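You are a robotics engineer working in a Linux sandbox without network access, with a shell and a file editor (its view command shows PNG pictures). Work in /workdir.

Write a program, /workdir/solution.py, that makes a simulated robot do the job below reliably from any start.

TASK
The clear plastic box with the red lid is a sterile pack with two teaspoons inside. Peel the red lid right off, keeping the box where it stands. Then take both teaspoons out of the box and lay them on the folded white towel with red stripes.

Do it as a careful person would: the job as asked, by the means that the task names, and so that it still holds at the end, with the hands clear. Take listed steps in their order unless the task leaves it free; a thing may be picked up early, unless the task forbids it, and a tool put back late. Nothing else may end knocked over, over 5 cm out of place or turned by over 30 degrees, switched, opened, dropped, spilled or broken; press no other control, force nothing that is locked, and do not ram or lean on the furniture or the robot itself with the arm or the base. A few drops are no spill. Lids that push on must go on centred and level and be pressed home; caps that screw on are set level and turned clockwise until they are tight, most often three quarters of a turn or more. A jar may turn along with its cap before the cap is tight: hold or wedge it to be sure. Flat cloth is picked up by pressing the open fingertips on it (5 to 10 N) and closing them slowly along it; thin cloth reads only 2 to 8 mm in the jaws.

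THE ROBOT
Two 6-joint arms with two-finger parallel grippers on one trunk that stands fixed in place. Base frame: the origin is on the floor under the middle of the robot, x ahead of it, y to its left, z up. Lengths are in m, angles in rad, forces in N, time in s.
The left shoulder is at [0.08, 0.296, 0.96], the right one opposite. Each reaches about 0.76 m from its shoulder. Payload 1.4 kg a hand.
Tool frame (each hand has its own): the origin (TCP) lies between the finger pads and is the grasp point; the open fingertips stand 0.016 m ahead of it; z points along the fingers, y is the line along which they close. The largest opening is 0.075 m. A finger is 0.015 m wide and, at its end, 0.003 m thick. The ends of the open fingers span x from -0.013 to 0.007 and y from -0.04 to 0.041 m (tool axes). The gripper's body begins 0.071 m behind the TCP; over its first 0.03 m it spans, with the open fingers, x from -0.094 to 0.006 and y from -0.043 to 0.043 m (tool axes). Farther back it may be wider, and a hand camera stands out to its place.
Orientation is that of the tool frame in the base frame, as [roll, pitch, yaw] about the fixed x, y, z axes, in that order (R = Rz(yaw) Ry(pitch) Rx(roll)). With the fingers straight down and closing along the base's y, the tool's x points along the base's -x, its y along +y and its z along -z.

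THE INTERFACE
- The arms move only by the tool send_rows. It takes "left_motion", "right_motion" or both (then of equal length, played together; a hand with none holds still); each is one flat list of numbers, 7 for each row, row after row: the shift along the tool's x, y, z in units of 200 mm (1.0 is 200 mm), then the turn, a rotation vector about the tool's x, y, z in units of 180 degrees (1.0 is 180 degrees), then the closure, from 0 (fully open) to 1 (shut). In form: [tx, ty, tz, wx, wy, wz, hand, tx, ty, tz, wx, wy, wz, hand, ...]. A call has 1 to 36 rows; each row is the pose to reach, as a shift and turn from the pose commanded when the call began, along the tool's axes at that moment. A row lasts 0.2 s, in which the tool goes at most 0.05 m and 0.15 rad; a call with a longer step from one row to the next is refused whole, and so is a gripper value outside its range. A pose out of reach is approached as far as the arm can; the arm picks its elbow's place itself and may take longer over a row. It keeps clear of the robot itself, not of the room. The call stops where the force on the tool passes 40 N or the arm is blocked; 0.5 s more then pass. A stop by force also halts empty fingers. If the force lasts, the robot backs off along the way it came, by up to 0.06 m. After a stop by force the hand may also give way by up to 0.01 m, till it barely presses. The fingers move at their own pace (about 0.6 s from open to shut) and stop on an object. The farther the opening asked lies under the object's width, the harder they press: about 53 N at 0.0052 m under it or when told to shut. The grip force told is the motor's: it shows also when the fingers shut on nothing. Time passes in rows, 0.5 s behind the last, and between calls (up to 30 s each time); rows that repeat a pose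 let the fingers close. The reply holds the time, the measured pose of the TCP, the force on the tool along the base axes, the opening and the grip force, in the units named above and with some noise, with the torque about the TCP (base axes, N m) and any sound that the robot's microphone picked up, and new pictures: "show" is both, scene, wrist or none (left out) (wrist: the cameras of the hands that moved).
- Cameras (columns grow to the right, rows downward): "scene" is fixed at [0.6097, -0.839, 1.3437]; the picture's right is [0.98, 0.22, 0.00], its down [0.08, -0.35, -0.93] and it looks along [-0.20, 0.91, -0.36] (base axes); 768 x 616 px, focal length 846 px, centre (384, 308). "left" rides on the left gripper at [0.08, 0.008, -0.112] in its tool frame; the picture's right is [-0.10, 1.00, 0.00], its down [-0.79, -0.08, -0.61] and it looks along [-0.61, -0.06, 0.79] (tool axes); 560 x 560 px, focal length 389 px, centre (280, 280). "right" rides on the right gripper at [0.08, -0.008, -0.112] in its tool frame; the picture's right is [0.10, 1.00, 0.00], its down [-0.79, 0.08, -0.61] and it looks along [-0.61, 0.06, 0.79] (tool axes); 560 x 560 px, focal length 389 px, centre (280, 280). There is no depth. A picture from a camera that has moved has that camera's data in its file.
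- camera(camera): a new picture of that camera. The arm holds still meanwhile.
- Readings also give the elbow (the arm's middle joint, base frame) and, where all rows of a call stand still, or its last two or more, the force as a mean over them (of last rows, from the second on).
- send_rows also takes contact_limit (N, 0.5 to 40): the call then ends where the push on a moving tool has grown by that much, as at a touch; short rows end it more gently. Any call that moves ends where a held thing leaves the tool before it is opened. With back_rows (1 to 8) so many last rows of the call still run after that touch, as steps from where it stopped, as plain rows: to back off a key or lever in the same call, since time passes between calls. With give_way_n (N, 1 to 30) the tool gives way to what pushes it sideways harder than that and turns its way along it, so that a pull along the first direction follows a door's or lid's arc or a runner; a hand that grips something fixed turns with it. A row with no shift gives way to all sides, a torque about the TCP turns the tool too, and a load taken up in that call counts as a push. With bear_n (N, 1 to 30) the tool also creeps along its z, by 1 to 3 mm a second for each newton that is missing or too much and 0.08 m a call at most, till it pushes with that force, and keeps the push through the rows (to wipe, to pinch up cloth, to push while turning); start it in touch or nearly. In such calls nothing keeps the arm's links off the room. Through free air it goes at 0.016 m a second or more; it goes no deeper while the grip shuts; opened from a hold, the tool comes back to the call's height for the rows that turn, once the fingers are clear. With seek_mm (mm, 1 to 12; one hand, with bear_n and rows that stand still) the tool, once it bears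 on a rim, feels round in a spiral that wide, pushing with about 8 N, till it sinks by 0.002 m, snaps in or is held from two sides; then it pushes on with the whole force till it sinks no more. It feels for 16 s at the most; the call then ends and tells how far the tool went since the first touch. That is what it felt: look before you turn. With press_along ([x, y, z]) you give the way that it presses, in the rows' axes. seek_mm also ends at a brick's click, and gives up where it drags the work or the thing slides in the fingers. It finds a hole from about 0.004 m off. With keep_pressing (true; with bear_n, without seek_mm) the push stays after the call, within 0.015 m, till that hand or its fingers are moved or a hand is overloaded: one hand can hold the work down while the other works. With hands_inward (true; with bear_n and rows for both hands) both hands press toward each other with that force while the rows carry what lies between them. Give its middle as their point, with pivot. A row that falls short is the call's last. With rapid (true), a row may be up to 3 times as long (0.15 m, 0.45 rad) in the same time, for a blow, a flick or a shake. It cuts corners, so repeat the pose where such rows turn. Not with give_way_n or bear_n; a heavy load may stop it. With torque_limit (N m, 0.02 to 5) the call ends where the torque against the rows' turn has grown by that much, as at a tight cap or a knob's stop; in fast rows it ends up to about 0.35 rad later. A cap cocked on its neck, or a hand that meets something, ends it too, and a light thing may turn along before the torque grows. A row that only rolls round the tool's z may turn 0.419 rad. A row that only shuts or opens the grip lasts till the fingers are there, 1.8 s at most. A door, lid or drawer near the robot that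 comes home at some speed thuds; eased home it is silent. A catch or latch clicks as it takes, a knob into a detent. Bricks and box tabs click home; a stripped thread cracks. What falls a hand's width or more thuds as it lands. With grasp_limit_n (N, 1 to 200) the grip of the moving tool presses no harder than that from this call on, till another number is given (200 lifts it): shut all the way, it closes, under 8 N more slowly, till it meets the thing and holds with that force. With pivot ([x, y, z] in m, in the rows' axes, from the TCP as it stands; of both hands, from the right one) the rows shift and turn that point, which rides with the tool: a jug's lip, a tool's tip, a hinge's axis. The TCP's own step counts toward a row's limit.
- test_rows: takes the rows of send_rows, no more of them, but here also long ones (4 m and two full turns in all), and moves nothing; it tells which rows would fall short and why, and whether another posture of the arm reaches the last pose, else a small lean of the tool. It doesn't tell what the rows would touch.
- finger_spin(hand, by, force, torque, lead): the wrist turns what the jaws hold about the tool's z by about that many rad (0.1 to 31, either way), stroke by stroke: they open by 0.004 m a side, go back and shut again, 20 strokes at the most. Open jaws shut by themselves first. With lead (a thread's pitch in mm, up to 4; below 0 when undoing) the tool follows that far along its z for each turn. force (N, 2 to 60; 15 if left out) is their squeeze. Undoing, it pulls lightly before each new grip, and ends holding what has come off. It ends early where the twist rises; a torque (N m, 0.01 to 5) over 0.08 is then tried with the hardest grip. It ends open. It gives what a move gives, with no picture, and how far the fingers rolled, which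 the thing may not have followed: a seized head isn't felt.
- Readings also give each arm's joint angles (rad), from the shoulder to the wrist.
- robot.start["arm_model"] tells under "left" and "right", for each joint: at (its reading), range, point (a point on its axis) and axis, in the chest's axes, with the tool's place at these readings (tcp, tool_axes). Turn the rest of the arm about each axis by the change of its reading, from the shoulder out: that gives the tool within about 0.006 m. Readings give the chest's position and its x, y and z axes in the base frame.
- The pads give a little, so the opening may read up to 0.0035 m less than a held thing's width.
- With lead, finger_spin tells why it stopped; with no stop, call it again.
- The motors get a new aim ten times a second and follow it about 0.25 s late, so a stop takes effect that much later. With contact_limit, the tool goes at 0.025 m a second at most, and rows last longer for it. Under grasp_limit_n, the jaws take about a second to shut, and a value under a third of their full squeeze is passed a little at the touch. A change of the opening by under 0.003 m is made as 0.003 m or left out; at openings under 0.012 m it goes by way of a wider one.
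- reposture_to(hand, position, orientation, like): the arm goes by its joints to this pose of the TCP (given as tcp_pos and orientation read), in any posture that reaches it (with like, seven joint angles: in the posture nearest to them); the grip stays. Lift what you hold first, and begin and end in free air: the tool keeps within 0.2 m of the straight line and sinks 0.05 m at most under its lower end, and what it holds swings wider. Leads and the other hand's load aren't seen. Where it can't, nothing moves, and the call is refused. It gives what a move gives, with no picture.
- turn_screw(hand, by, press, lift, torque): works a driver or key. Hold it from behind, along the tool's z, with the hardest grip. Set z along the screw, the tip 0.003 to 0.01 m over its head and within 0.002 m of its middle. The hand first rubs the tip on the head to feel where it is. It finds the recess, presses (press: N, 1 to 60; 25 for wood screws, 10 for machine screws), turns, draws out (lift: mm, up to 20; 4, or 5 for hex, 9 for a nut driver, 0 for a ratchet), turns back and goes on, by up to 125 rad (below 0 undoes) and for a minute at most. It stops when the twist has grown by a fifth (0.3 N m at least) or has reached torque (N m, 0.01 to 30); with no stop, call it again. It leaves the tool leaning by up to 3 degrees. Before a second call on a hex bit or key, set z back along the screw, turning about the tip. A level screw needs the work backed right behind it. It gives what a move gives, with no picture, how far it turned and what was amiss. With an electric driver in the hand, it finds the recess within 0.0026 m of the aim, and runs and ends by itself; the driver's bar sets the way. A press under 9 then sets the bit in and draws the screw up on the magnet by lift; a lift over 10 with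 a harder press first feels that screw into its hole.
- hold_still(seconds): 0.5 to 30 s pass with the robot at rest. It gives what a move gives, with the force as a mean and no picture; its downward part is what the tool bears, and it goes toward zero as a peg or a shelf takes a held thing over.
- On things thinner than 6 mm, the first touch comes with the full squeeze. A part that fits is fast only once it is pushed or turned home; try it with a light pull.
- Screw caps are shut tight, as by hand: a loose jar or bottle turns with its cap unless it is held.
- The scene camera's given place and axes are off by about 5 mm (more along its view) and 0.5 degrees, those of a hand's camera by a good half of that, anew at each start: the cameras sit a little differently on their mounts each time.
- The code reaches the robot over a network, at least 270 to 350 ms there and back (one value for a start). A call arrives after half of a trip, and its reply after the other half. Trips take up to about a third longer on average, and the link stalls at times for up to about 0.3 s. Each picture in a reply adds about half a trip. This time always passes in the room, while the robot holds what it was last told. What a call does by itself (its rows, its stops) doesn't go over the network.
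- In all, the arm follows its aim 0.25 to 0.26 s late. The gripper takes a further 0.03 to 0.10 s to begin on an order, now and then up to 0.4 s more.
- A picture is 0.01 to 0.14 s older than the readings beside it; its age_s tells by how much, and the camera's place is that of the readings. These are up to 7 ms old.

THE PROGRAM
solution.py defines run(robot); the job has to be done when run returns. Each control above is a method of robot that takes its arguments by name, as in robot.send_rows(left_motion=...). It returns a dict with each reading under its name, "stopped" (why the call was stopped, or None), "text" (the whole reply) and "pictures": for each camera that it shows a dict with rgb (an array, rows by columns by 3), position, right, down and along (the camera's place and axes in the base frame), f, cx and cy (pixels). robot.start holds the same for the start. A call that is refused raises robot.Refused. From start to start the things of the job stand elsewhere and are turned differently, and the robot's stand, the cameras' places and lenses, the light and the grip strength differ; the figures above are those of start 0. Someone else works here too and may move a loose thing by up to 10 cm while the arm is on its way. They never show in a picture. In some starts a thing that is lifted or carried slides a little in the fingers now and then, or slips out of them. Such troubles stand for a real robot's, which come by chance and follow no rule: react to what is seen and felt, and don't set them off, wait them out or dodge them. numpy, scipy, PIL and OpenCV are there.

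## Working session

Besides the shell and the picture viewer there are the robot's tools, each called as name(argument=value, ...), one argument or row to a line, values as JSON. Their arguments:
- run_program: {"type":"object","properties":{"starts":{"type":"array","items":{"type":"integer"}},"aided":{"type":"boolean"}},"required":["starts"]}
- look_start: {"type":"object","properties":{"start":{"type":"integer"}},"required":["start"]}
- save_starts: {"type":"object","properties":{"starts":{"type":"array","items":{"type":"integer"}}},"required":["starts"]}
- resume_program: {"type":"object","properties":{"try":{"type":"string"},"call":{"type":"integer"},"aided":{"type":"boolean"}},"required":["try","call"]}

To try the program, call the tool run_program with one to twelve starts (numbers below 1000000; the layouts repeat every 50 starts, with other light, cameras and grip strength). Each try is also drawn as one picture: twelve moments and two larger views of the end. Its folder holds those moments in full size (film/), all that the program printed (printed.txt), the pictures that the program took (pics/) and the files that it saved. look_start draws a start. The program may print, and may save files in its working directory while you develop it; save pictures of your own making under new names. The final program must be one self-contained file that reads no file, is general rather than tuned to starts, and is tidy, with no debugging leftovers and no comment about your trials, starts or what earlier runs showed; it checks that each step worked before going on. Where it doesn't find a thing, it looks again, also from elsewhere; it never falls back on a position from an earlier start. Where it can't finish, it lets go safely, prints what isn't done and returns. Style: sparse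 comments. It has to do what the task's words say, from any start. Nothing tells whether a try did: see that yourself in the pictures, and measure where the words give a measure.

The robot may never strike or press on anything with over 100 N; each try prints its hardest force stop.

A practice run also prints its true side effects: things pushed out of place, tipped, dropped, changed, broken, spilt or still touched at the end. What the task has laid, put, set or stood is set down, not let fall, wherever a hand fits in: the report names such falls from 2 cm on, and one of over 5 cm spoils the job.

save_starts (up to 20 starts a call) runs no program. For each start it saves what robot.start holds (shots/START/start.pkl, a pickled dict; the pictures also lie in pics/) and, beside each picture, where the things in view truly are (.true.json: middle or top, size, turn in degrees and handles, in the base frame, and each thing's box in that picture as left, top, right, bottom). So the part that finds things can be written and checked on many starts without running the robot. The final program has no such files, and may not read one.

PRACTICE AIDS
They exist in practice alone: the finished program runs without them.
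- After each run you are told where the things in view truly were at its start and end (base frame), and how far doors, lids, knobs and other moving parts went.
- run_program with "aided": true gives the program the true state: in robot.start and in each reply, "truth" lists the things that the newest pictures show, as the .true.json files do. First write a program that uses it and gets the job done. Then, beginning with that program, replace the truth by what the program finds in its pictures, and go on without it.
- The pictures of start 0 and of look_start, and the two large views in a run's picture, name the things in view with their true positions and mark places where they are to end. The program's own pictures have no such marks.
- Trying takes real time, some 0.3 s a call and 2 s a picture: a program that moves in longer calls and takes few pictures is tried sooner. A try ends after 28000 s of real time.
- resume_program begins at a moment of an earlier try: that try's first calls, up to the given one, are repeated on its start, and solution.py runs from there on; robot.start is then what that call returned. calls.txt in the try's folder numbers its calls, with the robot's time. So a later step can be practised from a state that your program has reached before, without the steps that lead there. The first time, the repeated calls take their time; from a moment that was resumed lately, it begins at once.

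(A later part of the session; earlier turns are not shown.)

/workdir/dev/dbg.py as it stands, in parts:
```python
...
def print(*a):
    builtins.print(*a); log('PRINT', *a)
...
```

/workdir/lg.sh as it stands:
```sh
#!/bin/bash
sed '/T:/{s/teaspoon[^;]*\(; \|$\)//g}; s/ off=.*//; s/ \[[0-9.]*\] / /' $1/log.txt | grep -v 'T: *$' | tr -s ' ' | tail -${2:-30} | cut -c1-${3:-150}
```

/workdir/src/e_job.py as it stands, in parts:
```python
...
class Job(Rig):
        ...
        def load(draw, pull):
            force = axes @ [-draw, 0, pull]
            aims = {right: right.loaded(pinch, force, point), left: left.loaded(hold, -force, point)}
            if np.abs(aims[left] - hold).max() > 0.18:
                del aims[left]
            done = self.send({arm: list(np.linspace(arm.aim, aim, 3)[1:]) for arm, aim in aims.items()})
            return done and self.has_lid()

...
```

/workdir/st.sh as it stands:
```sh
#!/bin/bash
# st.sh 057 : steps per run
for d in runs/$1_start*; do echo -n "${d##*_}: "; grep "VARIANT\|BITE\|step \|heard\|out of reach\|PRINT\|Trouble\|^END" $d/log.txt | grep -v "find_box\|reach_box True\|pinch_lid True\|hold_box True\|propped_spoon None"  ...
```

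run_program(
  starts=[59,62,63,64,65,66,67,68,69,70,71,72],
)

```text
start 59: the program ran to its end; ended at 235 s after 127 calls; force stops 0; side effects: none; picture: runs/066_start59/film.png
truly, at the start (base frame, m): food box middle [0.5, 0.18, 0.93], turned 0.0 degrees; teaspoon middle [0.5, 0.192, 0.912], turned 1.0 degrees; folded tea towel middle [0.462, -0.094, 0.908], turned 136.0 degrees; teaspoon middle [0.5, 0.168, 0.911], turned 1.0 degrees; lid middle [0.5, 0.18, 0.959], turned 0.0 degrees; cutlery drawer middle [0.573, 0.456, 0.726], slid to 0.0 (shut 0.0, open 0.42); mug middle [0.67, 0.365, 0.947], turned -150.0 degrees; mug middle [0.68, 0.24, 0.947], turned 160.0 degrees
truly, at the end (base frame, m): food box middle [0.517, 0.173, 0.93], turned -3.0 degrees; teaspoon middle [0.518, 0.185, 0.912], turned -2.0 degrees; folded tea towel middle [0.462, -0.094, 0.908], turned 136.0 degrees; teaspoon middle [0.517, 0.162, 0.911], turned -4.0 degrees; lid middle [0.497, 0.25, 0.95], turned 64.0 degrees; mug middle [0.67, 0.365, 0.947], turned -150.0 degrees; mug middle [0.68, 0.24, 0.947], turned 160.0 degrees
truly, parts that move: cutlery drawer slides from 0 (shut) to 420 (open) mm: 0 at the start, 0 to 0 on the way, 0 at the end
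Not done: the lid is not off and 2 of 2 teaspoons are not on the towel (the lid does not come off).

start 62: the program ran to its end; ended at 205 s after 104 calls; force stops 0; side effects: none; picture: runs/066_start62/film.png
truly, at the start (base frame, m): food box middle [0.55, 0.13, 0.93], turned 0.0 degrees; teaspoon middle [0.55, 0.142, 0.912], turned 1.0 degrees; folded tea towel middle [0.518, -0.156, 0.908], turned 175.0 degrees; teaspoon middle [0.55, 0.118, 0.911], turned 1.0 degrees; lid middle [0.55, 0.13, 0.959], turned 0.0 degrees; cutlery drawer middle [0.623, 0.406, 0.726], slid to 0.0 (shut 0.0, open 0.42); mug middle [0.72, 0.315, 0.947], turned -150.0 degrees; crockery cupboard door middle [0.427, -0.182, 0.475], turned to 0.0 degrees (shut 0.0, open 100.0)
truly, at the end (base frame, m): food box middle [0.552, 0.128, 0.93], turned -1.0 degrees; teaspoon middle [0.492, -0.155, 0.924], turned -44.0 degrees; folded tea towel middle [0.519, -0.157, 0.908], turned 175.0 degrees; teaspoon middle [0.547, -0.122, 0.923], turned -57.0 degrees; mug middle [0.72, 0.315, 0.947], turned -150.0 degrees
truly, parts that move: cutlery drawer slides from 0 (shut) to 420 (open) mm: 0 at the start, 0 to 0 on the way, 0 at the end; crockery cupboard door turns from 0 (shut) to 100 (open) degrees: 0 at the start, 0 to 0 on the way, 0 at the end; kettle switch turns from 0 (shut) to 14 (open) degrees: 0 at the start, 0 to 0 on the way, 0 at the end

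start 63: the program ran to its end; ended at 289 s after 139 calls; force stops 0; side effects: none; picture: runs/066_start63/film.png
truly, at the start (base frame, m): food box middle [0.55, 0.13, 0.93], turned 0.0 degrees; teaspoon middle [0.55, 0.142, 0.912], turned 1.0 degrees; folded tea towel middle [0.569, -0.049, 0.908], turned 10.0 degrees; teaspoon middle [0.55, 0.118, 0.911], turned 1.0 degrees; lid middle [0.55, 0.13, 0.959], turned 0.0 degrees; cutlery drawer middle [0.623, 0.406, 0.726], slid to 0.0 (shut 0.0, open 0.42); mug middle [0.72, 0.315, 0.947], turned -150.0 degrees; crockery cupboard door middle [0.427, -0.182, 0.475], turned to 0.0 degrees (shut 0.0, open 100.0)
truly, at the end (base frame, m): food box middle [0.553, 0.126, 0.93], turned 0.0 degrees; teaspoon middle [0.556, -0.063, 0.924], turned -39.0 degrees; folded tea towel middle [0.573, -0.05, 0.908], turned 11.0 degrees; teaspoon middle [0.587, -0.017, 0.924], turned -35.0 degrees; lid middle [0.558, -0.253, 0.918], turned -19.0 degrees; mug middle [0.72, 0.315, 0.947], turned -150.0 degrees
truly, parts that move: cutlery drawer slides from 0 (shut) to 420 (open) mm: 0 at the start, 0 to 0 on the way, 0 at the end; crockery cupboard door turns from 0 (shut) to 100 (open) degrees: 0 at the start, 0 to 0 on the way, 0 at the end; kettle switch turns from 0 (shut) to 14 (open) degrees: 0 at the start, 0 to 0 on the way, 0 at the end

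start 64: the program ran to its end; ended at 201 s after 108 calls; force stops 0; side effects: none; picture: runs/066_start64/film.png
truly, at the start (base frame, m): food box middle [0.5, 0.08, 0.93], turned 0.0 degrees; teaspoon middle [0.5, 0.092, 0.912], turned 1.0 degrees; folded tea towel middle [0.516, -0.126, 0.908], turned -160.0 degrees; teaspoon middle [0.5, 0.068, 0.911], turned 1.0 degrees; cutlery drawer middle [0.573, 0.356, 0.726], slid to 0.0 (shut 0.0, open 0.42); lid middle [0.5, 0.08, 0.959], turned 0.0 degrees; mug middle [0.67, 0.265, 0.947], turned -150.0 degrees; side plate middle [0.72, 0.435, 0.91], turned -90.0 degrees; crockery cupboard door middle [0.377, -0.232, 0.475], turned to 0.0 degrees (shut 0.0, open 100.0)
truly, at the end (base frame, m): food box middle [0.496, 0.083, 0.93], turned 0.0 degrees; teaspoon middle [0.502, -0.13, 0.924], turned -42.0 degrees; folded tea towel middle [0.518, -0.128, 0.908], turned -160.0 degrees; teaspoon middle [0.537, -0.094, 0.924], turned -48.0 degrees; lid middle [0.534, -0.357, 0.918], turned -99.0 degrees; mug middle [0.67, 0.265, 0.947], turned -150.0 degrees; cutlery drawer middle [0.573, 0.356, 0.726], slid to 0.0 (shut 0.0, open 0.42); side plate middle [0.72, 0.435, 0.91], turned -90.0 degrees; tumbler middle [0.7, 0.595, 0.946], turned -90.0 degrees; mug middle [0.68, 0.14, 0.947], turned 160.0 degrees
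truly, parts that move: cutlery drawer slides from 0 (shut) to 420 (open) mm: 0 at the start, 0 to 0 on the way, 0 at the end; crockery cupboard door turns from 0 (shut) to 100 (open) degrees: 0 at the start, 0 to 0 on the way, 0 at the end; kettle switch turns from 0 (shut) to 14 (open) degrees: 0 at the start, 0 to 0 on the way, 0 at the end

start 65: the program ran to its end; ended at 201 s after 103 calls; force stops 0; side effects: none; picture: runs/066_start65/film.png
truly, at the start (base frame, m): food box middle [0.55, 0.13, 0.93], turned 0.0 degrees; teaspoon middle [0.55, 0.142, 0.912], turned 1.0 degrees; folded tea towel middle [0.526, -0.029, 0.908], turned 98.0 degrees; teaspoon middle [0.55, 0.118, 0.911], turned 1.0 degrees; lid middle [0.55, 0.13, 0.959], turned 0.0 degrees; cutlery drawer middle [0.623, 0.406, 0.726], slid to 0.0 (shut 0.0, open 0.42); cutlery tray middle [0.64, 0.49, 0.733], turned -90.0 degrees; mug middle [0.72, 0.315, 0.947], turned -150.0 degrees; crockery cupboard door middle [0.427, -0.182, 0.475], turned to 0.0 degrees (shut 0.0, open 100.0)
truly, at the end (base frame, m): food box middle [0.55, 0.13, 0.93], turned 0.0 degrees; teaspoon middle [0.551, 0.008, 0.924], turned -35.0 degrees; folded tea towel middle [0.527, -0.03, 0.908], turned 98.0 degrees; teaspoon middle [0.506, -0.037, 0.924], turned -32.0 degrees; lid middle [0.556, -0.223, 0.918], turned -33.0 degrees; mug middle [0.72, 0.315, 0.947], turned -150.0 degrees; cutlery drawer middle [0.623, 0.406, 0.726], slid to 0.0 (shut 0.0, open 0.42)
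truly, parts that move: cutlery drawer slides from 0 (shut) to 420 (open) mm: 0 at the start, 0 to 0 on the way, 0 at the end; crockery cupboard door turns from 0 (shut) to 100 (open) degrees: 0 at the start, 0 to 0 on the way, 0 at the end

start 66: the program ran to its end; ended at 208 s after 107 calls; force stops 0; side effects: none; picture: runs/066_start66/film.png
truly, at the start (base frame, m): food box middle [0.55, 0.13, 0.93], turned 0.0 degrees; teaspoon middle [0.55, 0.142, 0.912], turned 1.0 degrees; folded tea towel middle [0.49, -0.091, 0.908], turned 127.0 degrees; teaspoon middle [0.55, 0.118, 0.911], turned 1.0 degrees; lid middle [0.55, 0.13, 0.959], turned 0.0 degrees; cutlery drawer middle [0.623, 0.406, 0.726], slid to 0.0 (shut 0.0, open 0.42); turner middle [0.67, 0.233, 0.718], turned 0.0 degrees; cutlery tray middle [0.64, 0.49, 0.733], turned -90.0 degrees; mug middle [0.72, 0.315, 0.947], turned -150.0 degrees; crockery cupboard door middle [0.427, -0.182, 0.475], turned to 0.0 degrees (shut 0.0, open 100.0)
truly, at the end (base frame, m): food box middle [0.55, 0.128, 0.93], turned -1.0 degrees; teaspoon middle [0.503, -0.074, 0.924], turned -39.0 degrees; folded tea towel middle [0.49, -0.091, 0.908], turned 127.0 degrees; teaspoon middle [0.468, -0.099, 0.924], turned -40.0 degrees; lid middle [0.579, -0.303, 0.918], turned -79.0 degrees; mug middle [0.72, 0.315, 0.947], turned -150.0 degrees
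truly, parts that move: cutlery drawer slides from 0 (shut) to 420 (open) mm: 0 at the start, 0 to 0 on the way, 0 at the end; crockery cupboard door turns from 0 (shut) to 100 (open) degrees: 0 at the start, 0 to 0 on the way, 0 at the end

start 67: the program ran to its end; ended at 324 s after 144 calls; force stops 0; side effects: none; picture: runs/066_start67/film.png
truly, at the start (base frame, m): food box middle [0.55, 0.13, 0.93], turned 0.0 degrees; teaspoon middle [0.55, 0.142, 0.912], turned 1.0 degrees; folded tea towel middle [0.497, -0.218, 0.908], turned -103.0 degrees; teaspoon middle [0.55, 0.118, 0.911], turned 1.0 degrees; lid middle [0.55, 0.13, 0.959], turned 0.0 degrees; cutlery drawer middle [0.623, 0.406, 0.726], slid to 0.0 (shut 0.0, open 0.42); turner middle [0.67, 0.233, 0.718], turned 0.0 degrees; cutlery tray middle [0.64, 0.49, 0.733], turned -90.0 degrees; mug middle [0.72, 0.315, 0.947], turned -150.0 degrees; crockery cupboard door middle [0.427, -0.182, 0.475], turned to 0.0 degrees (shut 0.0, open 100.0)
truly, at the end (base frame, m): food box middle [0.557, 0.123, 0.93], turned 8.0 degrees; teaspoon middle [0.504, -0.205, 0.924], turned -49.0 degrees; folded tea towel middle [0.499, -0.22, 0.908], turned -103.0 degrees; teaspoon middle [0.471, -0.221, 0.924], turned -50.0 degrees; mug middle [0.72, 0.315, 0.947], turned -150.0 degrees
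truly, parts that move: cutlery drawer slides from 0 (shut) to 420 (open) mm: 0 at the start, 0 to 0 on the way, 0 at the end; crockery cupboard door turns from 0 (shut) to 100 (open) degrees: 0 at the start, 0 to 0 on the way, 0 at the end

start 68: the program ran to its end; ended at 204 s after 108 calls; force stops 0; side effects: none; picture: runs/066_start68/film.png
truly, at the start (base frame, m): food box middle [0.55, 0.13, 0.93], turned 0.0 degrees; teaspoon middle [0.55, 0.142, 0.912], turned 1.0 degrees; folded tea towel middle [0.615, -0.053, 0.908], turned 138.0 degrees; teaspoon middle [0.55, 0.118, 0.911], turned 1.0 degrees; lid middle [0.55, 0.13, 0.959], turned 0.0 degrees; cutlery drawer middle [0.623, 0.406, 0.726], slid to 0.0 (shut 0.0, open 0.42); mug middle [0.72, 0.315, 0.947], turned -150.0 degrees; crockery cupboard door middle [0.427, -0.182, 0.475], turned to 0.0 degrees (shut 0.0, open 100.0)
truly, at the end (base frame, m): food box middle [0.546, 0.131, 0.93], turned 1.0 degrees; teaspoon middle [0.614, -0.025, 0.924], turned -33.0 degrees; folded tea towel middle [0.617, -0.055, 0.908], turned 138.0 degrees; teaspoon middle [0.6, -0.066, 0.924], turned -35.0 degrees; lid middle [0.556, -0.243, 0.918], turned -22.0 degrees; mug middle [0.72, 0.315, 0.947], turned -150.0 degrees; cutlery drawer middle [0.623, 0.406, 0.726], slid to 0.0 (shut 0.0, open 0.42)
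truly, parts that move: cutlery drawer slides from 0 (shut) to 420 (open) mm: 0 at the start, 0 to 0 on the way, 0 at the end; crockery cupboard door turns from 0 (shut) to 100 (open) degrees: 0 at the start, 0 to 0 on the way, 0 at the end; kettle switch turns from 0 (shut) to 14 (open) degrees: 0 at the start, 0 to 0 on the way, 0 at the end

start 69: the program ran to its end; ended at 220 s after 117 calls; force stops 0; side effects: none; picture: runs/066_start69/film.png
truly, at the start (base frame, m): food box middle [0.5, 0.08, 0.93], turned 0.0 degrees; teaspoon middle [0.5, 0.092, 0.912], turned 1.0 degrees; folded tea towel middle [0.519, -0.094, 0.908], turned -93.0 degrees; teaspoon middle [0.5, 0.068, 0.911], turned 1.0 degrees; cutlery drawer middle [0.573, 0.356, 0.726], slid to 0.0 (shut 0.0, open 0.42); lid middle [0.5, 0.08, 0.959], turned 0.0 degrees; mug middle [0.67, 0.265, 0.947], turned -150.0 degrees; side plate middle [0.72, 0.435, 0.91], turned -90.0 degrees; crockery cupboard door middle [0.377, -0.232, 0.475], turned to 0.0 degrees (shut 0.0, open 100.0)
truly, at the end (base frame, m): food box middle [0.501, 0.078, 0.93], turned -1.0 degrees; teaspoon middle [0.508, -0.122, 0.924], turned 24.0 degrees; folded tea towel middle [0.521, -0.097, 0.908], turned -92.0 degrees; teaspoon middle [0.507, -0.072, 0.924], turned 17.0 degrees; lid middle [0.516, -0.293, 0.918], turned -30.0 degrees; mug middle [0.67, 0.265, 0.947], turned -150.0 degrees; cutlery drawer middle [0.573, 0.356, 0.726], slid to 0.0 (shut 0.0, open 0.42); side plate middle [0.72, 0.435, 0.91], turned -90.0 degrees; tumbler middle [0.7, 0.595, 0.946], turned -90.0 degrees
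truly, parts that move: cutlery drawer slides from 0 (shut) to 420 (open) mm: 0 at the start, 0 to 0 on the way, 0 at the end; crockery cupboard door turns from 0 (shut) to 100 (open) degrees: 0 at the start, 0 to 0 on the way, 0 at the end

start 70: the program ran to its end; ended at 210 s after 108 calls; force stops 0; side effects: none; picture: runs/066_start70/film.png
truly, at the start (base frame, m): food box middle [0.5, 0.08, 0.93], turned 0.0 degrees; teaspoon middle [0.5, 0.092, 0.912], turned 1.0 degrees; folded tea towel middle [0.478, -0.206, 0.908], turned -112.0 degrees; teaspoon middle [0.5, 0.068, 0.911], turned 1.0 degrees; cutlery drawer middle [0.573, 0.356, 0.726], slid to 0.0 (shut 0.0, open 0.42); lid middle [0.5, 0.08, 0.959], turned 0.0 degrees; mug middle [0.67, 0.265, 0.947], turned -150.0 degrees; side plate middle [0.72, 0.435, 0.91], turned -90.0 degrees; crockery cupboard door middle [0.377, -0.232, 0.475], turned to 0.0 degrees (shut 0.0, open 100.0)
truly, at the end (base frame, m): food box middle [0.497, 0.081, 0.93], turned 2.0 degrees; teaspoon middle [0.454, -0.21, 0.924], turned -50.0 degrees; folded tea towel middle [0.478, -0.206, 0.908], turned -112.0 degrees; teaspoon middle [0.487, -0.192, 0.924], turned -55.0 degrees; lid middle [0.537, -0.437, 0.918], turned -121.0 degrees; mug middle [0.67, 0.265, 0.947], turned -150.0 degrees; cutlery drawer middle [0.573, 0.356, 0.726], slid to 0.0 (shut 0.0, open 0.42); side plate middle [0.72, 0.435, 0.91], turned -90.0 degrees
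truly, parts that move: cutlery drawer slides from 0 (shut) to 420 (open) mm: 0 at the start, 0 to 0 on the way, 0 at the end; crockery cupboard door turns from 0 (shut) to 100 (open) degrees: 0 at the start, 0 to 0 on the way, 0 at the end

start 71: the program ran to its end; ended at 198 s after 103 calls; force stops 0; side effects: none; picture: runs/066_start71/film.png
truly, at the start (base frame, m): food box middle [0.55, 0.18, 0.93], turned 0.0 degrees; teaspoon middle [0.55, 0.192, 0.912], turned 1.0 degrees; folded tea towel middle [0.467, -0.123, 0.908], turned -42.0 degrees; teaspoon middle [0.55, 0.168, 0.911], turned 1.0 degrees; lid middle [0.55, 0.18, 0.959], turned 0.0 degrees; cutlery drawer middle [0.623, 0.456, 0.726], slid to 0.0 (shut 0.0, open 0.42); turner middle [0.67, 0.283, 0.718], turned 0.0 degrees; mug middle [0.72, 0.365, 0.947], turned -150.0 degrees; cutlery tray middle [0.64, 0.54, 0.733], turned -90.0 degrees; mug middle [0.73, 0.24, 0.947], turned 160.0 degrees
truly, at the end (base frame, m): food box middle [0.547, 0.181, 0.93], turned -1.0 degrees; teaspoon middle [0.445, -0.14, 0.924], turned -46.0 degrees; folded tea towel middle [0.462, -0.13, 0.908], turned -40.0 degrees; teaspoon middle [0.478, -0.118, 0.924], turned -50.0 degrees; mug middle [0.72, 0.365, 0.947], turned -150.0 degrees
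truly, parts that move: cutlery drawer slides from 0 (shut) to 420 (open) mm: 0 at the start, 0 to 0 on the way, 0 at the end; kettle switch turns from 0 (shut) to 14 (open) degrees: 0 at the start, 0 to 0 on the way, 0 at the end

start 72: the program ran to its end; ended at 240 s after 121 calls; force stops 0; side effects: none; picture: runs/066_start72/film.png
truly, at the start (base frame, m): food box middle [0.55, 0.13, 0.93], turned 0.0 degrees; teaspoon middle [0.55, 0.142, 0.912], turned 1.0 degrees; folded tea towel middle [0.617, -0.077, 0.908], turned 148.0 degrees; teaspoon middle [0.55, 0.118, 0.911], turned 1.0 degrees; lid middle [0.55, 0.13, 0.959], turned 0.0 degrees; cutlery drawer middle [0.623, 0.406, 0.726], slid to 0.0 (shut 0.0, open 0.42); mug middle [0.72, 0.315, 0.947], turned -150.0 degrees; crockery cupboard door middle [0.427, -0.182, 0.475], turned to 0.0 degrees (shut 0.0, open 100.0)
truly, at the end (base frame, m): food box middle [0.562, 0.126, 0.93], turned 2.0 degrees; teaspoon middle [0.593, -0.099, 0.924], turned -42.0 degrees; folded tea towel middle [0.618, -0.077, 0.908], turned 148.0 degrees; teaspoon middle [0.618, -0.057, 0.924], turned -36.0 degrees; lid middle [0.572, -0.266, 0.918], turned -22.0 degrees; mug middle [0.72, 0.315, 0.947], turned -150.0 degrees; cutlery drawer middle [0.623, 0.406, 0.726], slid to 0.0 (shut 0.0, open 0.42)
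truly, parts that move: cutlery drawer slides from 0 (shut) to 420 (open) mm: 0 at the start, 0 to 0 on the way, 0 at the end; crockery cupboard door turns from 0 (shut) to 100 (open) degrees: 0 at the start, 0 to 0 on the way, 0 at the end; kettle switch turns from 0 (shut) to 14 (open) degrees: 0 at the start, 0 to 0 on the way, 0 at the end
```

```bash
cd /workdir && ./st.sh 066 330 | grep -v '^$' | sed 's/heard: //g; s/pop;pop_lid True;free_lid True;//'; for d in runs/066*; do echo -n "${d##*_}: "; grep "feel_box/jaws" $d/log.txt | sed 's/.*tip=\[ *\([^ ]*\) *\([^ ]*\).* w=\([^ ]*\).*/x\1 y\2 w\3;/' | tr '\n' ' '; done; echo; ./lg.sh runs/066_start59 400 140 | sed -n '/pinch_lid.jaws/,/#62/p' | grep -v pop_lid/load | head -40
```

```text
start59:  left OOR: row 1 (row 1: joint 4 at its end ; short by 0.007 m and 0.035 rad); pop;pop_lid True;free_lid False;pinch_lid False;lid_is_off False;PRINT Not done: the lid is not off and 2 of 2 teaspoons are not on the towel (the lid does not come off).;
start62:  lid_is_off True [676. -52.] 82;lay_spoon True;lay_spoon True;
start63:  lid_is_off True [ 548. -248.] -23;lay_spoon True;lay_spoon True;lay_spoon True;
start64:  lid_is_off True [ 528. -356.] 82;lay_spoon True;lay_spoon True;
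start65:  lid_is_off True [ 548. -232.] -30;lay_spoon True;lay_spoon True;
start66:  lid_is_off True [ 572. -308.] -75;lay_spoon True;lay_spoon True;
start67:  lid_is_off True [676. -88.] -90;lay_spoon False;lay_spoon False;propped_spoon (array([556.4, 113.8, 4.8]), 22);lay_spoon True;lay_spoon False;lay_spoon True;
start68:  lid_is_off True [ 548. -240.] -23;lay_spoon True;lay_spoon True;
start69:  lid_is_off True [ 520. -300.] -30;lay_spoon False;lay_spoon True;lay_spoon True;
start70:  lid_is_off True [ 532. -440.] 60;lay_spoon True;lay_spoon True;
start71:  lid_is_off True [668. -48.] 82;lay_spoon True;lay_spoon True;
start72:  lid_is_off True [ 560. -272.] -23;lay_spoon False;lay_spoon True;lay_spoon True;
start59: x-54.9 y-0.2 w57.0; x-45. y-2.6 w57.0; start62: x-47.9 y3.7 w70.0; start63: x-46.2 y2.4 w70.3; start64: x-46.9 y3. w73.1; start65: x-50.8 y2.4 w68.6; start66: x-45.7 y4.9 w69.7; start67: x-52.1 y2.2 w63.8; x-41. y2.2 w70.0; start68: x-49.1 y3.4 w72.9; start69: x-44.4 y0.7 w70.2; start70: x-50.2 y3.6 w72.9; start71: x-49.6 y3.8 w70.3; start72: x-44. y2.8 w73.5; 
#31 pinch_lid/jaws R tip=[-43.8 -42.1 60. ] dip=15 lead=[ 0.3 2. -2.6] F=[-2.4 -2.7 1.6] w=16.5 g=54 
 step pinch_lid True
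#32 hold_box/jaws L tip=[-48.3 4.5 7.4] dip=4 lead=[ 0.2 0.6 -0.5] F=[-1.5 0.5 0.3] w=69.2 g=7 
 step hold_box True
 left hand out of reach, approached as far as the arm can: row 1 (row 1: joint 4 at its end (1 is at the shoulder); short by 0.007 m and 0.0
#35 pop_lid/jaws L tip=[-47.9 6.3 7.9] dip=4 lead=[14.1 11.8 18.6] F=[-4.2 1.6 0. ] w=68.8 g=19 
 heard: pop
#42 g/pop_lid L tip=[-51.5 2.9 6.9] dip=5 lead=[ 3.4 2.1 -0.4] F=[3.1 2.2 0.1] w=68.0 g=16 
#42 g/pop_lid R tip=[-41.6 -43.9 63.5] dip=14 lead=[-1.8 3.8 -6.1] F=[-1.6 -1.9 2.3] w=16.5 g=55 
#43 open_hand/jaws L tip=[-52.5 1.3 6.5] dip=5 lead=[4.2 3.5 0.1] F=[ 2.6 -0.3 1.7] w=75.0 g=0 
 step pop_lid True
#44 free_lid/move L tip=[-88.2 4.3 6.9] dip=7 lead=[5.8 8. 3.7] F=[ 2.2 -1.7 -3.5] w=75.0 g=0 
#45 free_lid/move R tip=[-28.9 -48.1 62.4] dip=3 lead=[-11.4 1.5 -6.2] F=[2.2 2.2 0.9] w=16.3 g=56 
#46 free_lid/move R tip=[-33. -57. 91.3] dip=-5 lead=[-8.4 4. -5.2] F=[-1. -0.6 2.1] w=16.3 g=55 
#47 free_lid/move R tip=[-34.8 -53.9 101.5] dip=5 lead=[-4.9 3.9 7.7] F=[ 1. 0. -1.4] w=16.3 g=55 
#48 feel_box/move L tip=[-55.6 -0.9 10.4] dip=4 lead=[ 3.8 1.4 -2.6] F=[-2.2 0.9 1.3] w=75.0 g=0 
#49 feel_box/jaws L tip=[-54.9 -0.2 9.4] dip=4 lead=[ 2.8 -0.8 1.4] F=[-1.5 0.7 0.1] w=57.0 g=0 
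#50 open_hand/jaws L tip=[-55. -0.6 9.5] dip=4 lead=[ 2.9 -0.5 1.3] F=[-1.3 0.5 4. ] w=75.0 g=0 
#51 feel_box/move L tip=[-45.7 -2.1 6.5] dip=5 lead=[ 2.5 -0.1 -3. ] F=[-1.2 0.8 1.3] w=75.0 g=0 
#52 feel_box/jaws L tip=[-45. -2.6 5.8] dip=5 lead=[ 1.8 0.4 -2.4] F=[-3. 0. 0.5] w=57.0 g=0 
#53 open_hand/jaws L tip=[-45.1 -3. 5.9] dip=5 lead=[ 1.9 0.8 -2.5] F=[-1.6 0.7 1.8] w=75.0 g=0 
#54 free_lid/move L tip=[-82.6 10.6 10.3] dip=5 lead=[0.4 2.3 0.7] F=[ 1.6 -1.5 -1.9] w=75.0 g=0 
#55 free_lid/move R tip=[-35.5 -41.9 75.8] dip=12 lead=[-4. 0.2 -6. ] F=[-1. -0.6 -2.5] w=16.1 g=55 
 step free_lid False
#56 open_hand/jaws R tip=[-36. -38.7 100. ] dip=10 lead=[ -1.8 -1.7 -24.6] F=[0.6 0.4 2.3] w=74.5 g=0 
#57 withdraw/move R tip=[-40.5 -74.4 109.8] dip=11 lead=[-3.8 -1. 4.3] F=[ 3.9 3.1 -0.8] w=74.7 g=0 
#58 park/move R tip=[-171.1 -551.8 160.4] dip=61 lead=[-1.6 0.3 -5.1] F=[ 2.9 -1.7 1.9] w=74.7 g=0 
#59 open_hand/jaws L tip=[-82.9 11. 10.1] dip=5 lead=[-0.8 1.7 -3.7] F=[ 0.6 -1.2 -1.7] w=75.0 g=0 
#60 withdraw/move L tip=[-117.5 22.3 25.9] dip=10 lead=[-0.5 2.1 -7.8] F=[ 2.1 -2. -2.3] w=75.0 g=0 
#61 park/move L tip=[-171.2 202.4 154.2] dip=60 lead=[2.4 1.7 1.7] F=[-1. -2.9 -3.2] w=75.0 g=0 
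 see_lid scene True share=1.00 chi=12.2 box=[507. 176.9] 2.4 [ 0.4 1. 4.8 -8.1 -7.8 0.4]
 step find_box True
#63 look_from/move R tip=[-112.8 -111.7 145.2] dip=49 lead=[0.6 0.1 1.2] F=[-3. -4.5 -3.1] w=74.7 g=0 
 see_lid right True share=0.96 chi=5.7 box=[507.9 173.5] 1.8 [ 1.3 -0.1 8.5 -8. -8.3 0.3]
#65 look_from/move R tip=[ -66.2 -116.7 109. ] dip=25 lead=[ 0. -0.6 -1.7] F=[-4. -0.2 0.4] w=74.7 g=0 
 see_lid right True share=0.86 chi=0.8 box=[508. 173.4] 1.7 [ 1.4 -0.2 8.8 -7.9 -8.4 0.3]
#67 look_from/move R tip=[-55.5 -94.8 76.9] dip=15 lead=[-0.3 1.3 -2. ] F=[-0.9 -1.3 0.8] w=74.7 g=0 
 see_lid right True share=0.75 chi=8.5 box=[507.6 173.9] 1.9 [ 1.2 0.1 9.1 -7.9 -8.3 0.3]
#69 look_from/move L tip=[-119. 27.4 140.3] dip=54 lead=[ 1.7 -1.3 -2.1] F=[-2.7 1.7 -3. ] w=75.0 g=0 
 see_lid left True share=0.96 chi=3.6 box=[507.6 173.6] 2.2 [ 1.1 -0.2 9.7 -8.1 -8.2 0.3]
```

```bash
cd /workdir && ls runs/066_start59/film | tr '\n' ' '; sed -n 42,56p runs/066_start59/calls.txt | tr '\n' ';'; python3 -c "
from PIL import Image
import glob
f=sorted(glob.glob('runs/066_start59/film/*'))
ims=[Image.open(f[k]) for k in (3,4)]
c=[i.crop((60,0,560,330)).resize((750,495),Image.LANCZOS) for i in ims]
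o=Image.new('RGB',(1500,495))
for k,i in enumerate(c): o.paste(i,(750*k,0))
o.save('pics/z.png')"; grep -n "#4[2-7] " runs/066_start59/log.txt | cut -c130-400
```

```text
00_0s.png 01_17s.png 02_35s.png 03_51s.png 04_68s.png 05_85s.png 06_106s.png 07_123s.png 08_148s.png 09_166s.png 10_200s.png 11_235s.png 42 63.2 s send_rows;43 64.7 s send_rows;44 66.5 s send_rows;45 68.2 s send_rows;46 72.5 s send_rows;47 74.2 s send_rows;48 77.0 s send_rows;49 79.3 s send_rows;50 80.8 s send_rows;51 82.5 s send_rows;52 84.5 s send_rows;53 86.0 s send_rows;54 88.1 s send_rows;55 91.3 s send_rows;56 93.1 s send_rows;
```

View /workdir/pics/z.png

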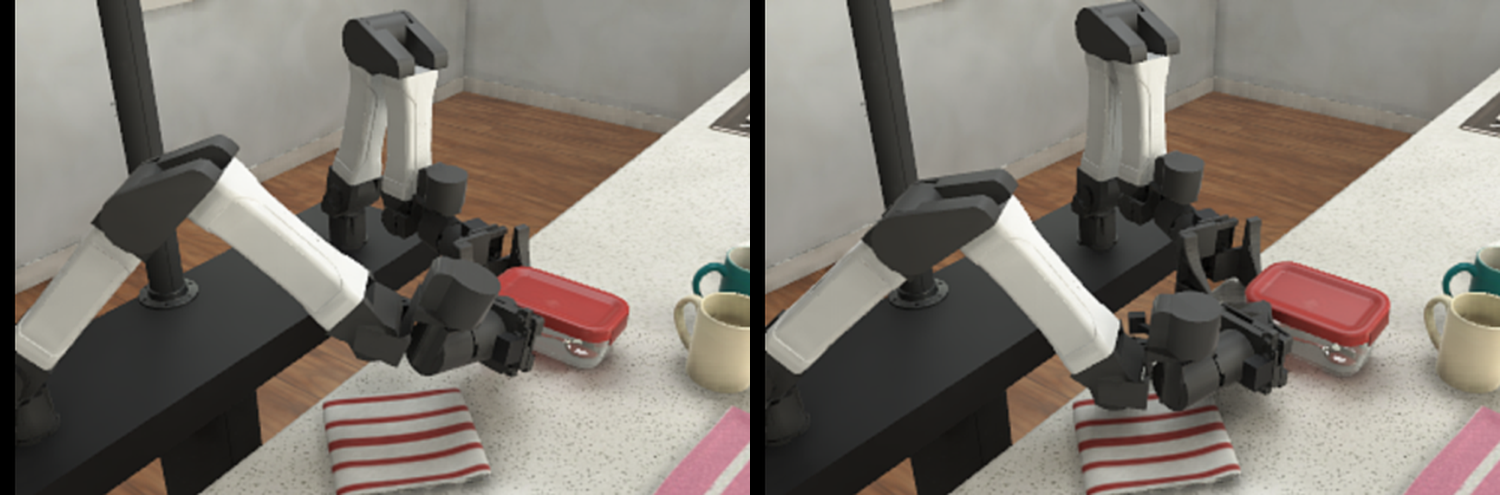

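```bash
cd /workdir && grep -B2 -A2 "out of reach" runs/066_start59/log.txt | cut -c1-330 | tr -s ' '; grep -c "out of reach" runs/06[0-6]*/log.txt | grep -v ":0" | tr '\n' ' '; grep -h "out of reach" runs/0[56]*/log.txt | sed 's/short by.*//; s/row [0-9]*/row N/g' | sort | uniq -c; grep -n "out of reach" dev/dbg.py; python3 - <<'E'
import pickle
st=pickle.load(open('runs/066_start59/state.pkl','rb'))
m=st['start']['arm_model']['left']; print(m['range'], list(st['start'].keys()))
E
```

```text
#34 [52.4] pop_lid/load R tip=[-46.2 -40.8 60.2] dip=14 lead=[-43.9 7.2 -8.2] F=[ 1.2 -3.5 2.2] w=16.5 g=55 
#34 [52.4] pop_lid/load L tip=[-47.8 6.5 8. ] dip=4 lead=[14. 11.6 18.5] F=[-2.4 1.8 -3.3] w=69.2 g=7 
 left hand out of reach, approached as far as the arm can: row 1 (row 1: joint 4 at its end (1 is at the shoulder); short by 0.007 m and 0.035 rad)
#35 [53.6] pop_lid/jaws L tip=[-47.9 6.3 7.9] dip=4 lead=[14.1 11.8 18.6] F=[-4.2 1.6 0. ] w=68.8 g=19 
#36 [54.9] pop_lid/load R tip=[-46.2 -40.7 61.2] dip=14 lead=[-42.8 8.9 5.7] F=[ 4.7 0.1 -1.9] w=16.5 g=55 
runs/060_start210/log.txt:1 runs/062_start80/log.txt:1 runs/063_start59/log.txt:1 runs/064_start59/log.txt:1 runs/066_start59/log.txt:1       3       left hand out of reach, approached as far as the arm can: row N (row N: joint 4 at its end (1 is at the shoulder); 
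      2       left hand out of reach, approached as far as the arm can: row N (row N: the arm can't take that pose from this posture; 
      1 right hand out of reach, approached as far as the arm can: row N (row N: joint 4 at its end (1 is at the shoulder); 
54:        if l.startswith('heard') or 'out of reach' in l: log('     ', l[:170])
[[-2.58309, 3.01942], [-1.53589, 2.05949], [0.0, 0.0], [0.03491, 3.05433], [-1.53589, 1.53589], [0.03491, 3.10669], [-2.05949, 2.05949]] ['stopped', 'text', 'time', 'left_tcp_pos', 'left_orientation', 'left_wrist_force', 'left_moment', 'left_width', 'left_grasp_force', 'left_joint angles', 'left_elbow', 'right_tcp_pos', 'right_orientation', 'right_wrist_force', 'right_moment', 'right_width', 'right_grasp_force', 'right_joint angles', 'right_elbow', 'chest position', 'chest axes', 'arm_model']
```

```bash
cd /workdir && for r in 062_start80 060_start210; do grep -B3 -A2 "out of reach" runs/$r/log.txt | cut -c1-190 | tr -s ' '; echo; done; grep -n "def divided" -A10 src/d_arm.py; ./lg.sh runs/066_start63 400 170 | sed -n '/lid_is_off True/,$p' | grep -v "^#.*\(park\|look_at\|carry\|take_spoon/move\)" | head -50
```

```text
#99 [186.2] carry_spoon/move L tip=[ -2.6 -267.3 59.2] dip=41 lead=[ -1.1 4.3 -12. ] F=[ 8. -7.4 3.4] w=5.1 g=22 
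#100 [188.9] carry_spoon/move L tip=[ -5.6 -267.2 25.6] dip=43 lead=[ -3.9 3.2 -10.8] F=[-6. 4.2 -0.3] w=5.1 g=22 
#101 [191.0] lay_spoon/jaws L tip=[ -4.3 -267.7 27.7] dip=42 lead=[ -3.9 2.5 -11.7] F=[-0.4 1. 0.4] w=18.2 g=0 
 left hand out of reach, approached as far as the arm can: row 1 (row 1: the arm can't take that pose from this posture; short by 0.0 m and 0.052 rad)
#102 [192.7] lay_spoon/move L tip=[ -13.5 -254.9 47. ] dip=41 lead=[ 2.2 -0.4 15.5] F=[ 4.8 -4.4 -0.1] w=18.2 g=0 
 step lay_spoon True

#95 [178.4] carry_spoon/move L tip=[ 26.5 -201.5 49.8] dip=42 lead=[ 0.9 2.3 -2.8] F=[ 2.7 -2.2 1.6] w=4.5 g=23 
#96 [180.7] carry_spoon/move L tip=[ 30.5 -203.1 31.6] dip=42 lead=[ -4.5 7.3 -16.7] F=[ 4.7 -4.4 3.7] w=4.5 g=22 
#97 [182.4] lay_spoon/jaws L tip=[ 30. -203.6 32.3] dip=42 lead=[ -1.9 6.3 -15.5] F=[-1.6 1.8 -0.9] w=18.3 g=0 
 left hand out of reach, approached as far as the arm can: row 1 (row 1: the arm can't take that pose from this posture; short by 0.0 m and 0.052 rad)
#98 [184.1] lay_spoon/move L tip=[ 15.3 -194. 47.5] dip=42 lead=[ 3.2 0.3 15.1] F=[ 3.3 -2.7 -1.2] w=18.3 g=0 
 step lay_spoon True

135:    def divided(self, aims):
136-        steps, before = [], self.aim
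137-        for aim in aims:
138-            d = twist(self.chain(before)[0], self.chain(aim)[0])
139-            n = int(max(np.linalg.norm(d[:3]) / 0.045, np.linalg.norm(d[3:]) / 0.135)) + 1
140-            steps += list(np.linspace(before, aim, n + 1)[1:])
141-            before = aim
142-        return steps
143-
144-    def rows(self, aims):
145-        base, rows = np.linalg.inv(self.chain(self.aim)[0]), []
 step lid_is_off True [ 548. -248.] -23
 step propped_spoon None
 spoons left 0.61 [551.6 148.5] 1 F | 0.58 [550.8 122.9] 1 F | 0.29 [561.4 50.8] -176 F 
#75 take_spoon/jaws L tip=[ 8.2 12.3 11.1] dip=53 lead=[-1. -0.3 0.8] F=[ 5.2 -3.2 0.6] w=4.9 g=22 
 take ('left', 0, 54) refit 0.59 [ 5.7 -4.1 -1.8] F
 see_towel left True 0.60 [556. -42.] 12
#82 lay_spoon/jaws L tip=[ 2.2 -195.3 24.9] dip=49 lead=[ -1.9 5.3 -10.7] F=[ 4.9 -3.2 3.6] w=17.8 g=0 
#83 lay_spoon/move L tip=[ -4.4 -190.2 51.9] dip=48 lead=[ 0.3 0.8 11.1] F=[-2.2 1.9 -2.5] w=17.8 g=0 
 step lay_spoon True
 see_towel right True 0.69 [558. -50.] 12
 spoons right 0.31 [ 601.2 -121.7] 16 F | 0.27 [ 729.4 -175.8] 175 F | 0.22 [507.3 -4.2] 97 F 
 see_towel right True 0.70 [560. -54.] 12
 spoons right 0.33 [ 609.5 -127.9] 7 F | 0.28 [479.4 -43.9] 105 F | 0.27 [539.2 -3.6] 98 F 
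 see_towel left True 0.74 [558. -40.] 12
 spoons left 0.31 [ 504.1 -126.2] -73 F | 0.29 [490.5 -79.3] 112 F | 0.20 [609.8 52.5] -46 F 
 see_towel right True 0.68 [558. -48.] 12
 spoons right 0.25 [ 621.5 -119. ] 13 F | 0.21 [ 549.8 -119.9] -72 F | 0.21 [ 586.3 -125.8] -70 F 
 see_towel left True 0.65 [558. -42.] 12
 spoons left 0.28 [ 501.4 -101.4] 116 F | 0.23 [474.4 -61.8] -85 F | 0.19 [537.2 0.1] 98 F 
 step propped_spoon None
 spoons right 0.31 [ 743.4 -176.5] 177 F | 0.31 [ 623.5 -118. ] 16 F | 0.25 [512.8 112.9] -163 F 
 spoons left 0.54 [549.9 141.2] 5 F | 0.42 [550.1 120.3] 7 F | 0.34 [540.4 105.7] 5 F 
#108 take_spoon/jaws L tip=[ 0.9 10.1 10.9] dip=53 lead=[-0.3 0.3 0.4] F=[ 1.5 -1.3 0.3] w=5.3 g=23 
 take ('left', 0, 54) refit 0.56 [2.8 2.7 0.2] F
 see_towel left True 0.54 [556. -38.] 12
#114 lay_spoon/jaws L tip=[ 1.5 -197.6 24.9] dip=49 lead=[-2.9 5. -8.3] F=[ 3.1 -2.9 1.8] w=17.8 g=0 
#115 lay_spoon/move L tip=[ -7.3 -187.5 44.3] dip=50 lead=[-0.8 2.7 11.9] F=[ 0.7 -1.4 -0.6] w=17.8 g=0 
 step lay_spoon True
 see_towel right True 0.63 [560. -52.] 13
 spoons right 0.50 [550.3 -61.3] -35 F | 0.29 [ 572.3 -127.9] 12 F | 0.26 [ 622.5 -118.2] 13 F 
 step propped_spoon None
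 spoons right 0.49 [550.2 -62.8] -35 F | 0.30 [ 597.4 -125.1] 13 F | 0.25 [ 730.7 -178.6] 175 F 
 spoons left 0.43 [546.2 121.6] 0 F | 0.34 [563.8 47.8] -178 F | 0.25 [644.9 182.9] 18 F 
#128 take_spoon/jaws L tip=[ -5.9 -16.1 10.9] dip=53 lead=[-2.5 0. -7.8] F=[1. 0.4 2.3] w=5.3 g=23 
 take ('left', 0, 54) refit 0.57 [ 3. -1.7 0.9] F
 see_towel left True 0.49 [558. -40.] 12
#134 lay_spoon/jaws L tip=[ 26.2 -149. 27.2] dip=49 lead=[ 0.5 4.1 -11.6] F=[ 0.1 -0.4 -0.1] w=18.2 g=0 
#135 lay_spoon/move L tip=[ 21.3 -142.4 47.4] dip=49 lead=[0.9 2.6 8.7] F=[ 3.2 -2.6 0.1] w=18.2 g=0 
 step lay_spoon True
 see_towel right True 0.58 [560. -52.] 13
 spoons right 0.50 [587. -11.] -39 F | 0.48 [605. -5.3] -30 F | 0.45 [550.5 -60.4] -34 F 
```

```bash
cd /workdir && grep "carry_spoon/move" runs/066_start63/log.txt | head -5 | sed 's/lead.*\] w/w/' | tr -s ' ' | cut -c1-170; cat > solution.py <<'E'
import numpy as np
def run(robot):
    def show(r):
        print(np.round(r['left_tcp_pos'],3), np.round(r['left_orientation'],2), np.round(r['right_tcp_pos'],3), r['stopped'], '|', [l for l in r['text'].split('\n') if 'reach' in l or 'row' in l], [k for k in r if not k.startswith(('left','right'))])
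    up=lambda n:[v for k in range(1,n+1) for v in (0,0,-0.15*k,0,0,0,0)]
    show(robot.send_rows(left_motion=up(4), right_motion=up(4)))
    # left pitches forward and back up to its wrist's end while the right one moves 5 mm a row
    for sign in (1,-1):
        L=[v for k in range(1,21) for v in (0,0,0,0,sign*0.04*k,0,0)]
        R=[v for k in range(1,21) for v in (0,sign*0.025*k,0,0,0,0,0)]
        show(robot.send_rows(left_motion=L, right_motion=R))
        show(robot.send_rows(left_motion=[0]*14, right_motion=[0]*14))
E
```

```text
#76 [134.7] carry_spoon/move L tip=[ 9.4 11.3 61.6] dip=52 w=1.0 g=0 stopped in row 6 (left hand): the held thing left the tool; the commanded pose is now the 
#77 [136.4] carry_spoon/move L tip=[ 7.6 13.7 86. ] dip=52 w=1.0 g=0 
#78 [139.5] carry_spoon/move L tip=[ -41.8 -176.5 60.1] dip=50 w=1.0 g=0 
#80 [142.0] carry_spoon/move L tip=[ 2.8 -197.4 50.4] dip=47 w=1.0 g=0 
#81 [144.3] carry_spoon/move L tip=[ 1.2 -193.2 24.1] dip=49 w=1.0 g=0 
```

run_program(
  starts=[0],
  aided=true,
)

```text
start 0: the program ran to its end; ended at 9 s after 5 calls; force stops 0; side effects: none; picture: runs/067_start0/film.png
truly, at the start (base frame, m): food box middle [0.5, 0.08, 0.93], turned 0.0 degrees; teaspoon middle [0.5, 0.092, 0.912], turned 1.0 degrees; folded tea towel middle [0.527, -0.12, 0.908], turned 149.0 degrees; teaspoon middle [0.5, 0.068, 0.911], turned 1.0 degrees; lid middle [0.5, 0.08, 0.959], turned 0.0 degrees; cutlery drawer middle [0.573, 0.356, 0.726], slid to 0.0 (shut 0.0, open 0.42); mug middle [0.67, 0.265, 0.947], turned -150.0 degrees; mug middle [0.68, 0.14, 0.947], turned 160.0 degrees; crockery cupboard door middle [0.377, -0.232, 0.475], turned to 0.0 degrees (shut 0.0, open 100.0)
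truly, at the end (base frame, m): food box middle [0.5, 0.08, 0.93], turned 0.0 degrees; teaspoon middle [0.5, 0.092, 0.912], turned 1.0 degrees; folded tea towel middle [0.527, -0.12, 0.908], turned 149.0 degrees; teaspoon middle [0.5, 0.068, 0.911], turned 1.0 degrees; lid middle [0.5, 0.08, 0.959], turned 0.0 degrees; mug middle [0.67, 0.265, 0.947], turned -150.0 degrees; mug middle [0.68, 0.14, 0.947], turned 160.0 degrees; cutlery drawer middle [0.573, 0.356, 0.726], slid to 0.0 (shut 0.0, open 0.42)
truly, parts that move: cutlery drawer slides from 0 (shut) to 420 (open) mm: 0 at the start, 0 to 0 on the way, 0 at the end; crockery cupboard door turns from 0 (shut) to 100 (open) degrees: 0 at the start, 0 to 0 on the way, 0 at the end
[0.296 0.247 1.006] [ 3.13 -0.02  3.14] [ 0.29  -0.376  1.001] None | [] ['stopped', 'text', 'time', 'chest position', 'chest axes', 'truth', 'pictures']
[0.295 0.246 1.008] [ 3.13 -0.12  3.14] [ 0.292 -0.369  1.002] None | ['left hand out of reach, approached as far as the arm can: row 2 (row 2: joint 4 at its end (1 is at the shoulder); short by 0.001 m and 0.14 rad)'] ['stopped', 'text', 'time', 'chest position', 'chest axes', 'truth', 'pictures']
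[0.295 0.246 1.008] [ 3.13 -0.12  3.14] [ 0.292 -0.368  1.002] None | [] ['stopped', 'text', 'time', 'chest position', 'chest axes', 'truth', 'pictures']
[0.297 0.246 1.013] [0.05 1.53 0.05] [ 0.292 -0.442  1.006] None | ['left hand out of reach, approached as far as the arm can: row 15 (row 15: joint 3 at its end (1 is at the shoulder); short by 0.002 m and 0.157 rad)'] ['stopped', 'text', 'time', 'chest position', 'chest axes', 'truth', 'pictures']
[0.297 0.246 1.012] [0.05 1.53 0.05] [ 0.293 -0.442  1.006] None | [] ['stopped', 'text', 'time', 'chest position', 'chest axes', 'truth', 'pictures']
```

```bash
cd /workdir && echo slips; grep -h -A1 "carry_spoon/move.*held thing" runs/06*/log.txt | grep carry | sed 's/.* w=/w=/; s/stopped.*/S/' | tr -s ' ' | tr '\n' ';'; echo; echo carries; grep -h "carry_spoon/move" runs/06*/log.txt | sed 's/.* w=\([^ ]*\) *g=\([0-9]*\).*/\1 \2/' | awk '{print int($1*2)/2, ($2>5?"g":"0")}' | sort -n | uniq -c | tr -s ' ' | tr '\n' ';'; echo; echo takes; grep -h "take_spoon/jaws" runs/06*/log.txt | sed 's/.* w=\([^ ]*\) *g=\([0-9]*\).*/\1 \2/' | awk '{print int($1*2)/2, ($2>5?"g":"0")}' | sort -n | uniq -c | tr -s ' ' | tr '\n' ';'; grep -n "0\.001" src/e_job.py src/f_spoons.py
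```

```text
slips
w=0.0 g=40 S;w=0.0 g=38 S;w=0.0 g=38 S;w=0.0 g=38 S;w=0.0 g=39 S;w=1.0 g=0 S;w=1.0 g=0 ;w=0.0 g=44 S;w=0.0 g=0 S;w=0.0 g=44 S;w=0.0 g=44 S;w=0.0 g=42 S;
carries
 1 0 0; 9 0 g; 5 1 0; 11 2 g; 8 4 g; 139 4.5 g; 213 5 g; 24 5.5 g;
takes
 3 2 g; 3 4 g; 37 4.5 g; 59 5 g; 7 5.5 g;src/e_job.py:124:                and self.move(left, self.hold_pose(self.dip, -0.01, 0.001), step=0.006)
src/f_spoons.py:108:        if 0.001 < arm.width < 0.012:
src/f_spoons.py:139:            if arm.width < 0.001:
src/f_spoons.py:201:            if arm.opening == 0 and arm.width > 0.001:
```

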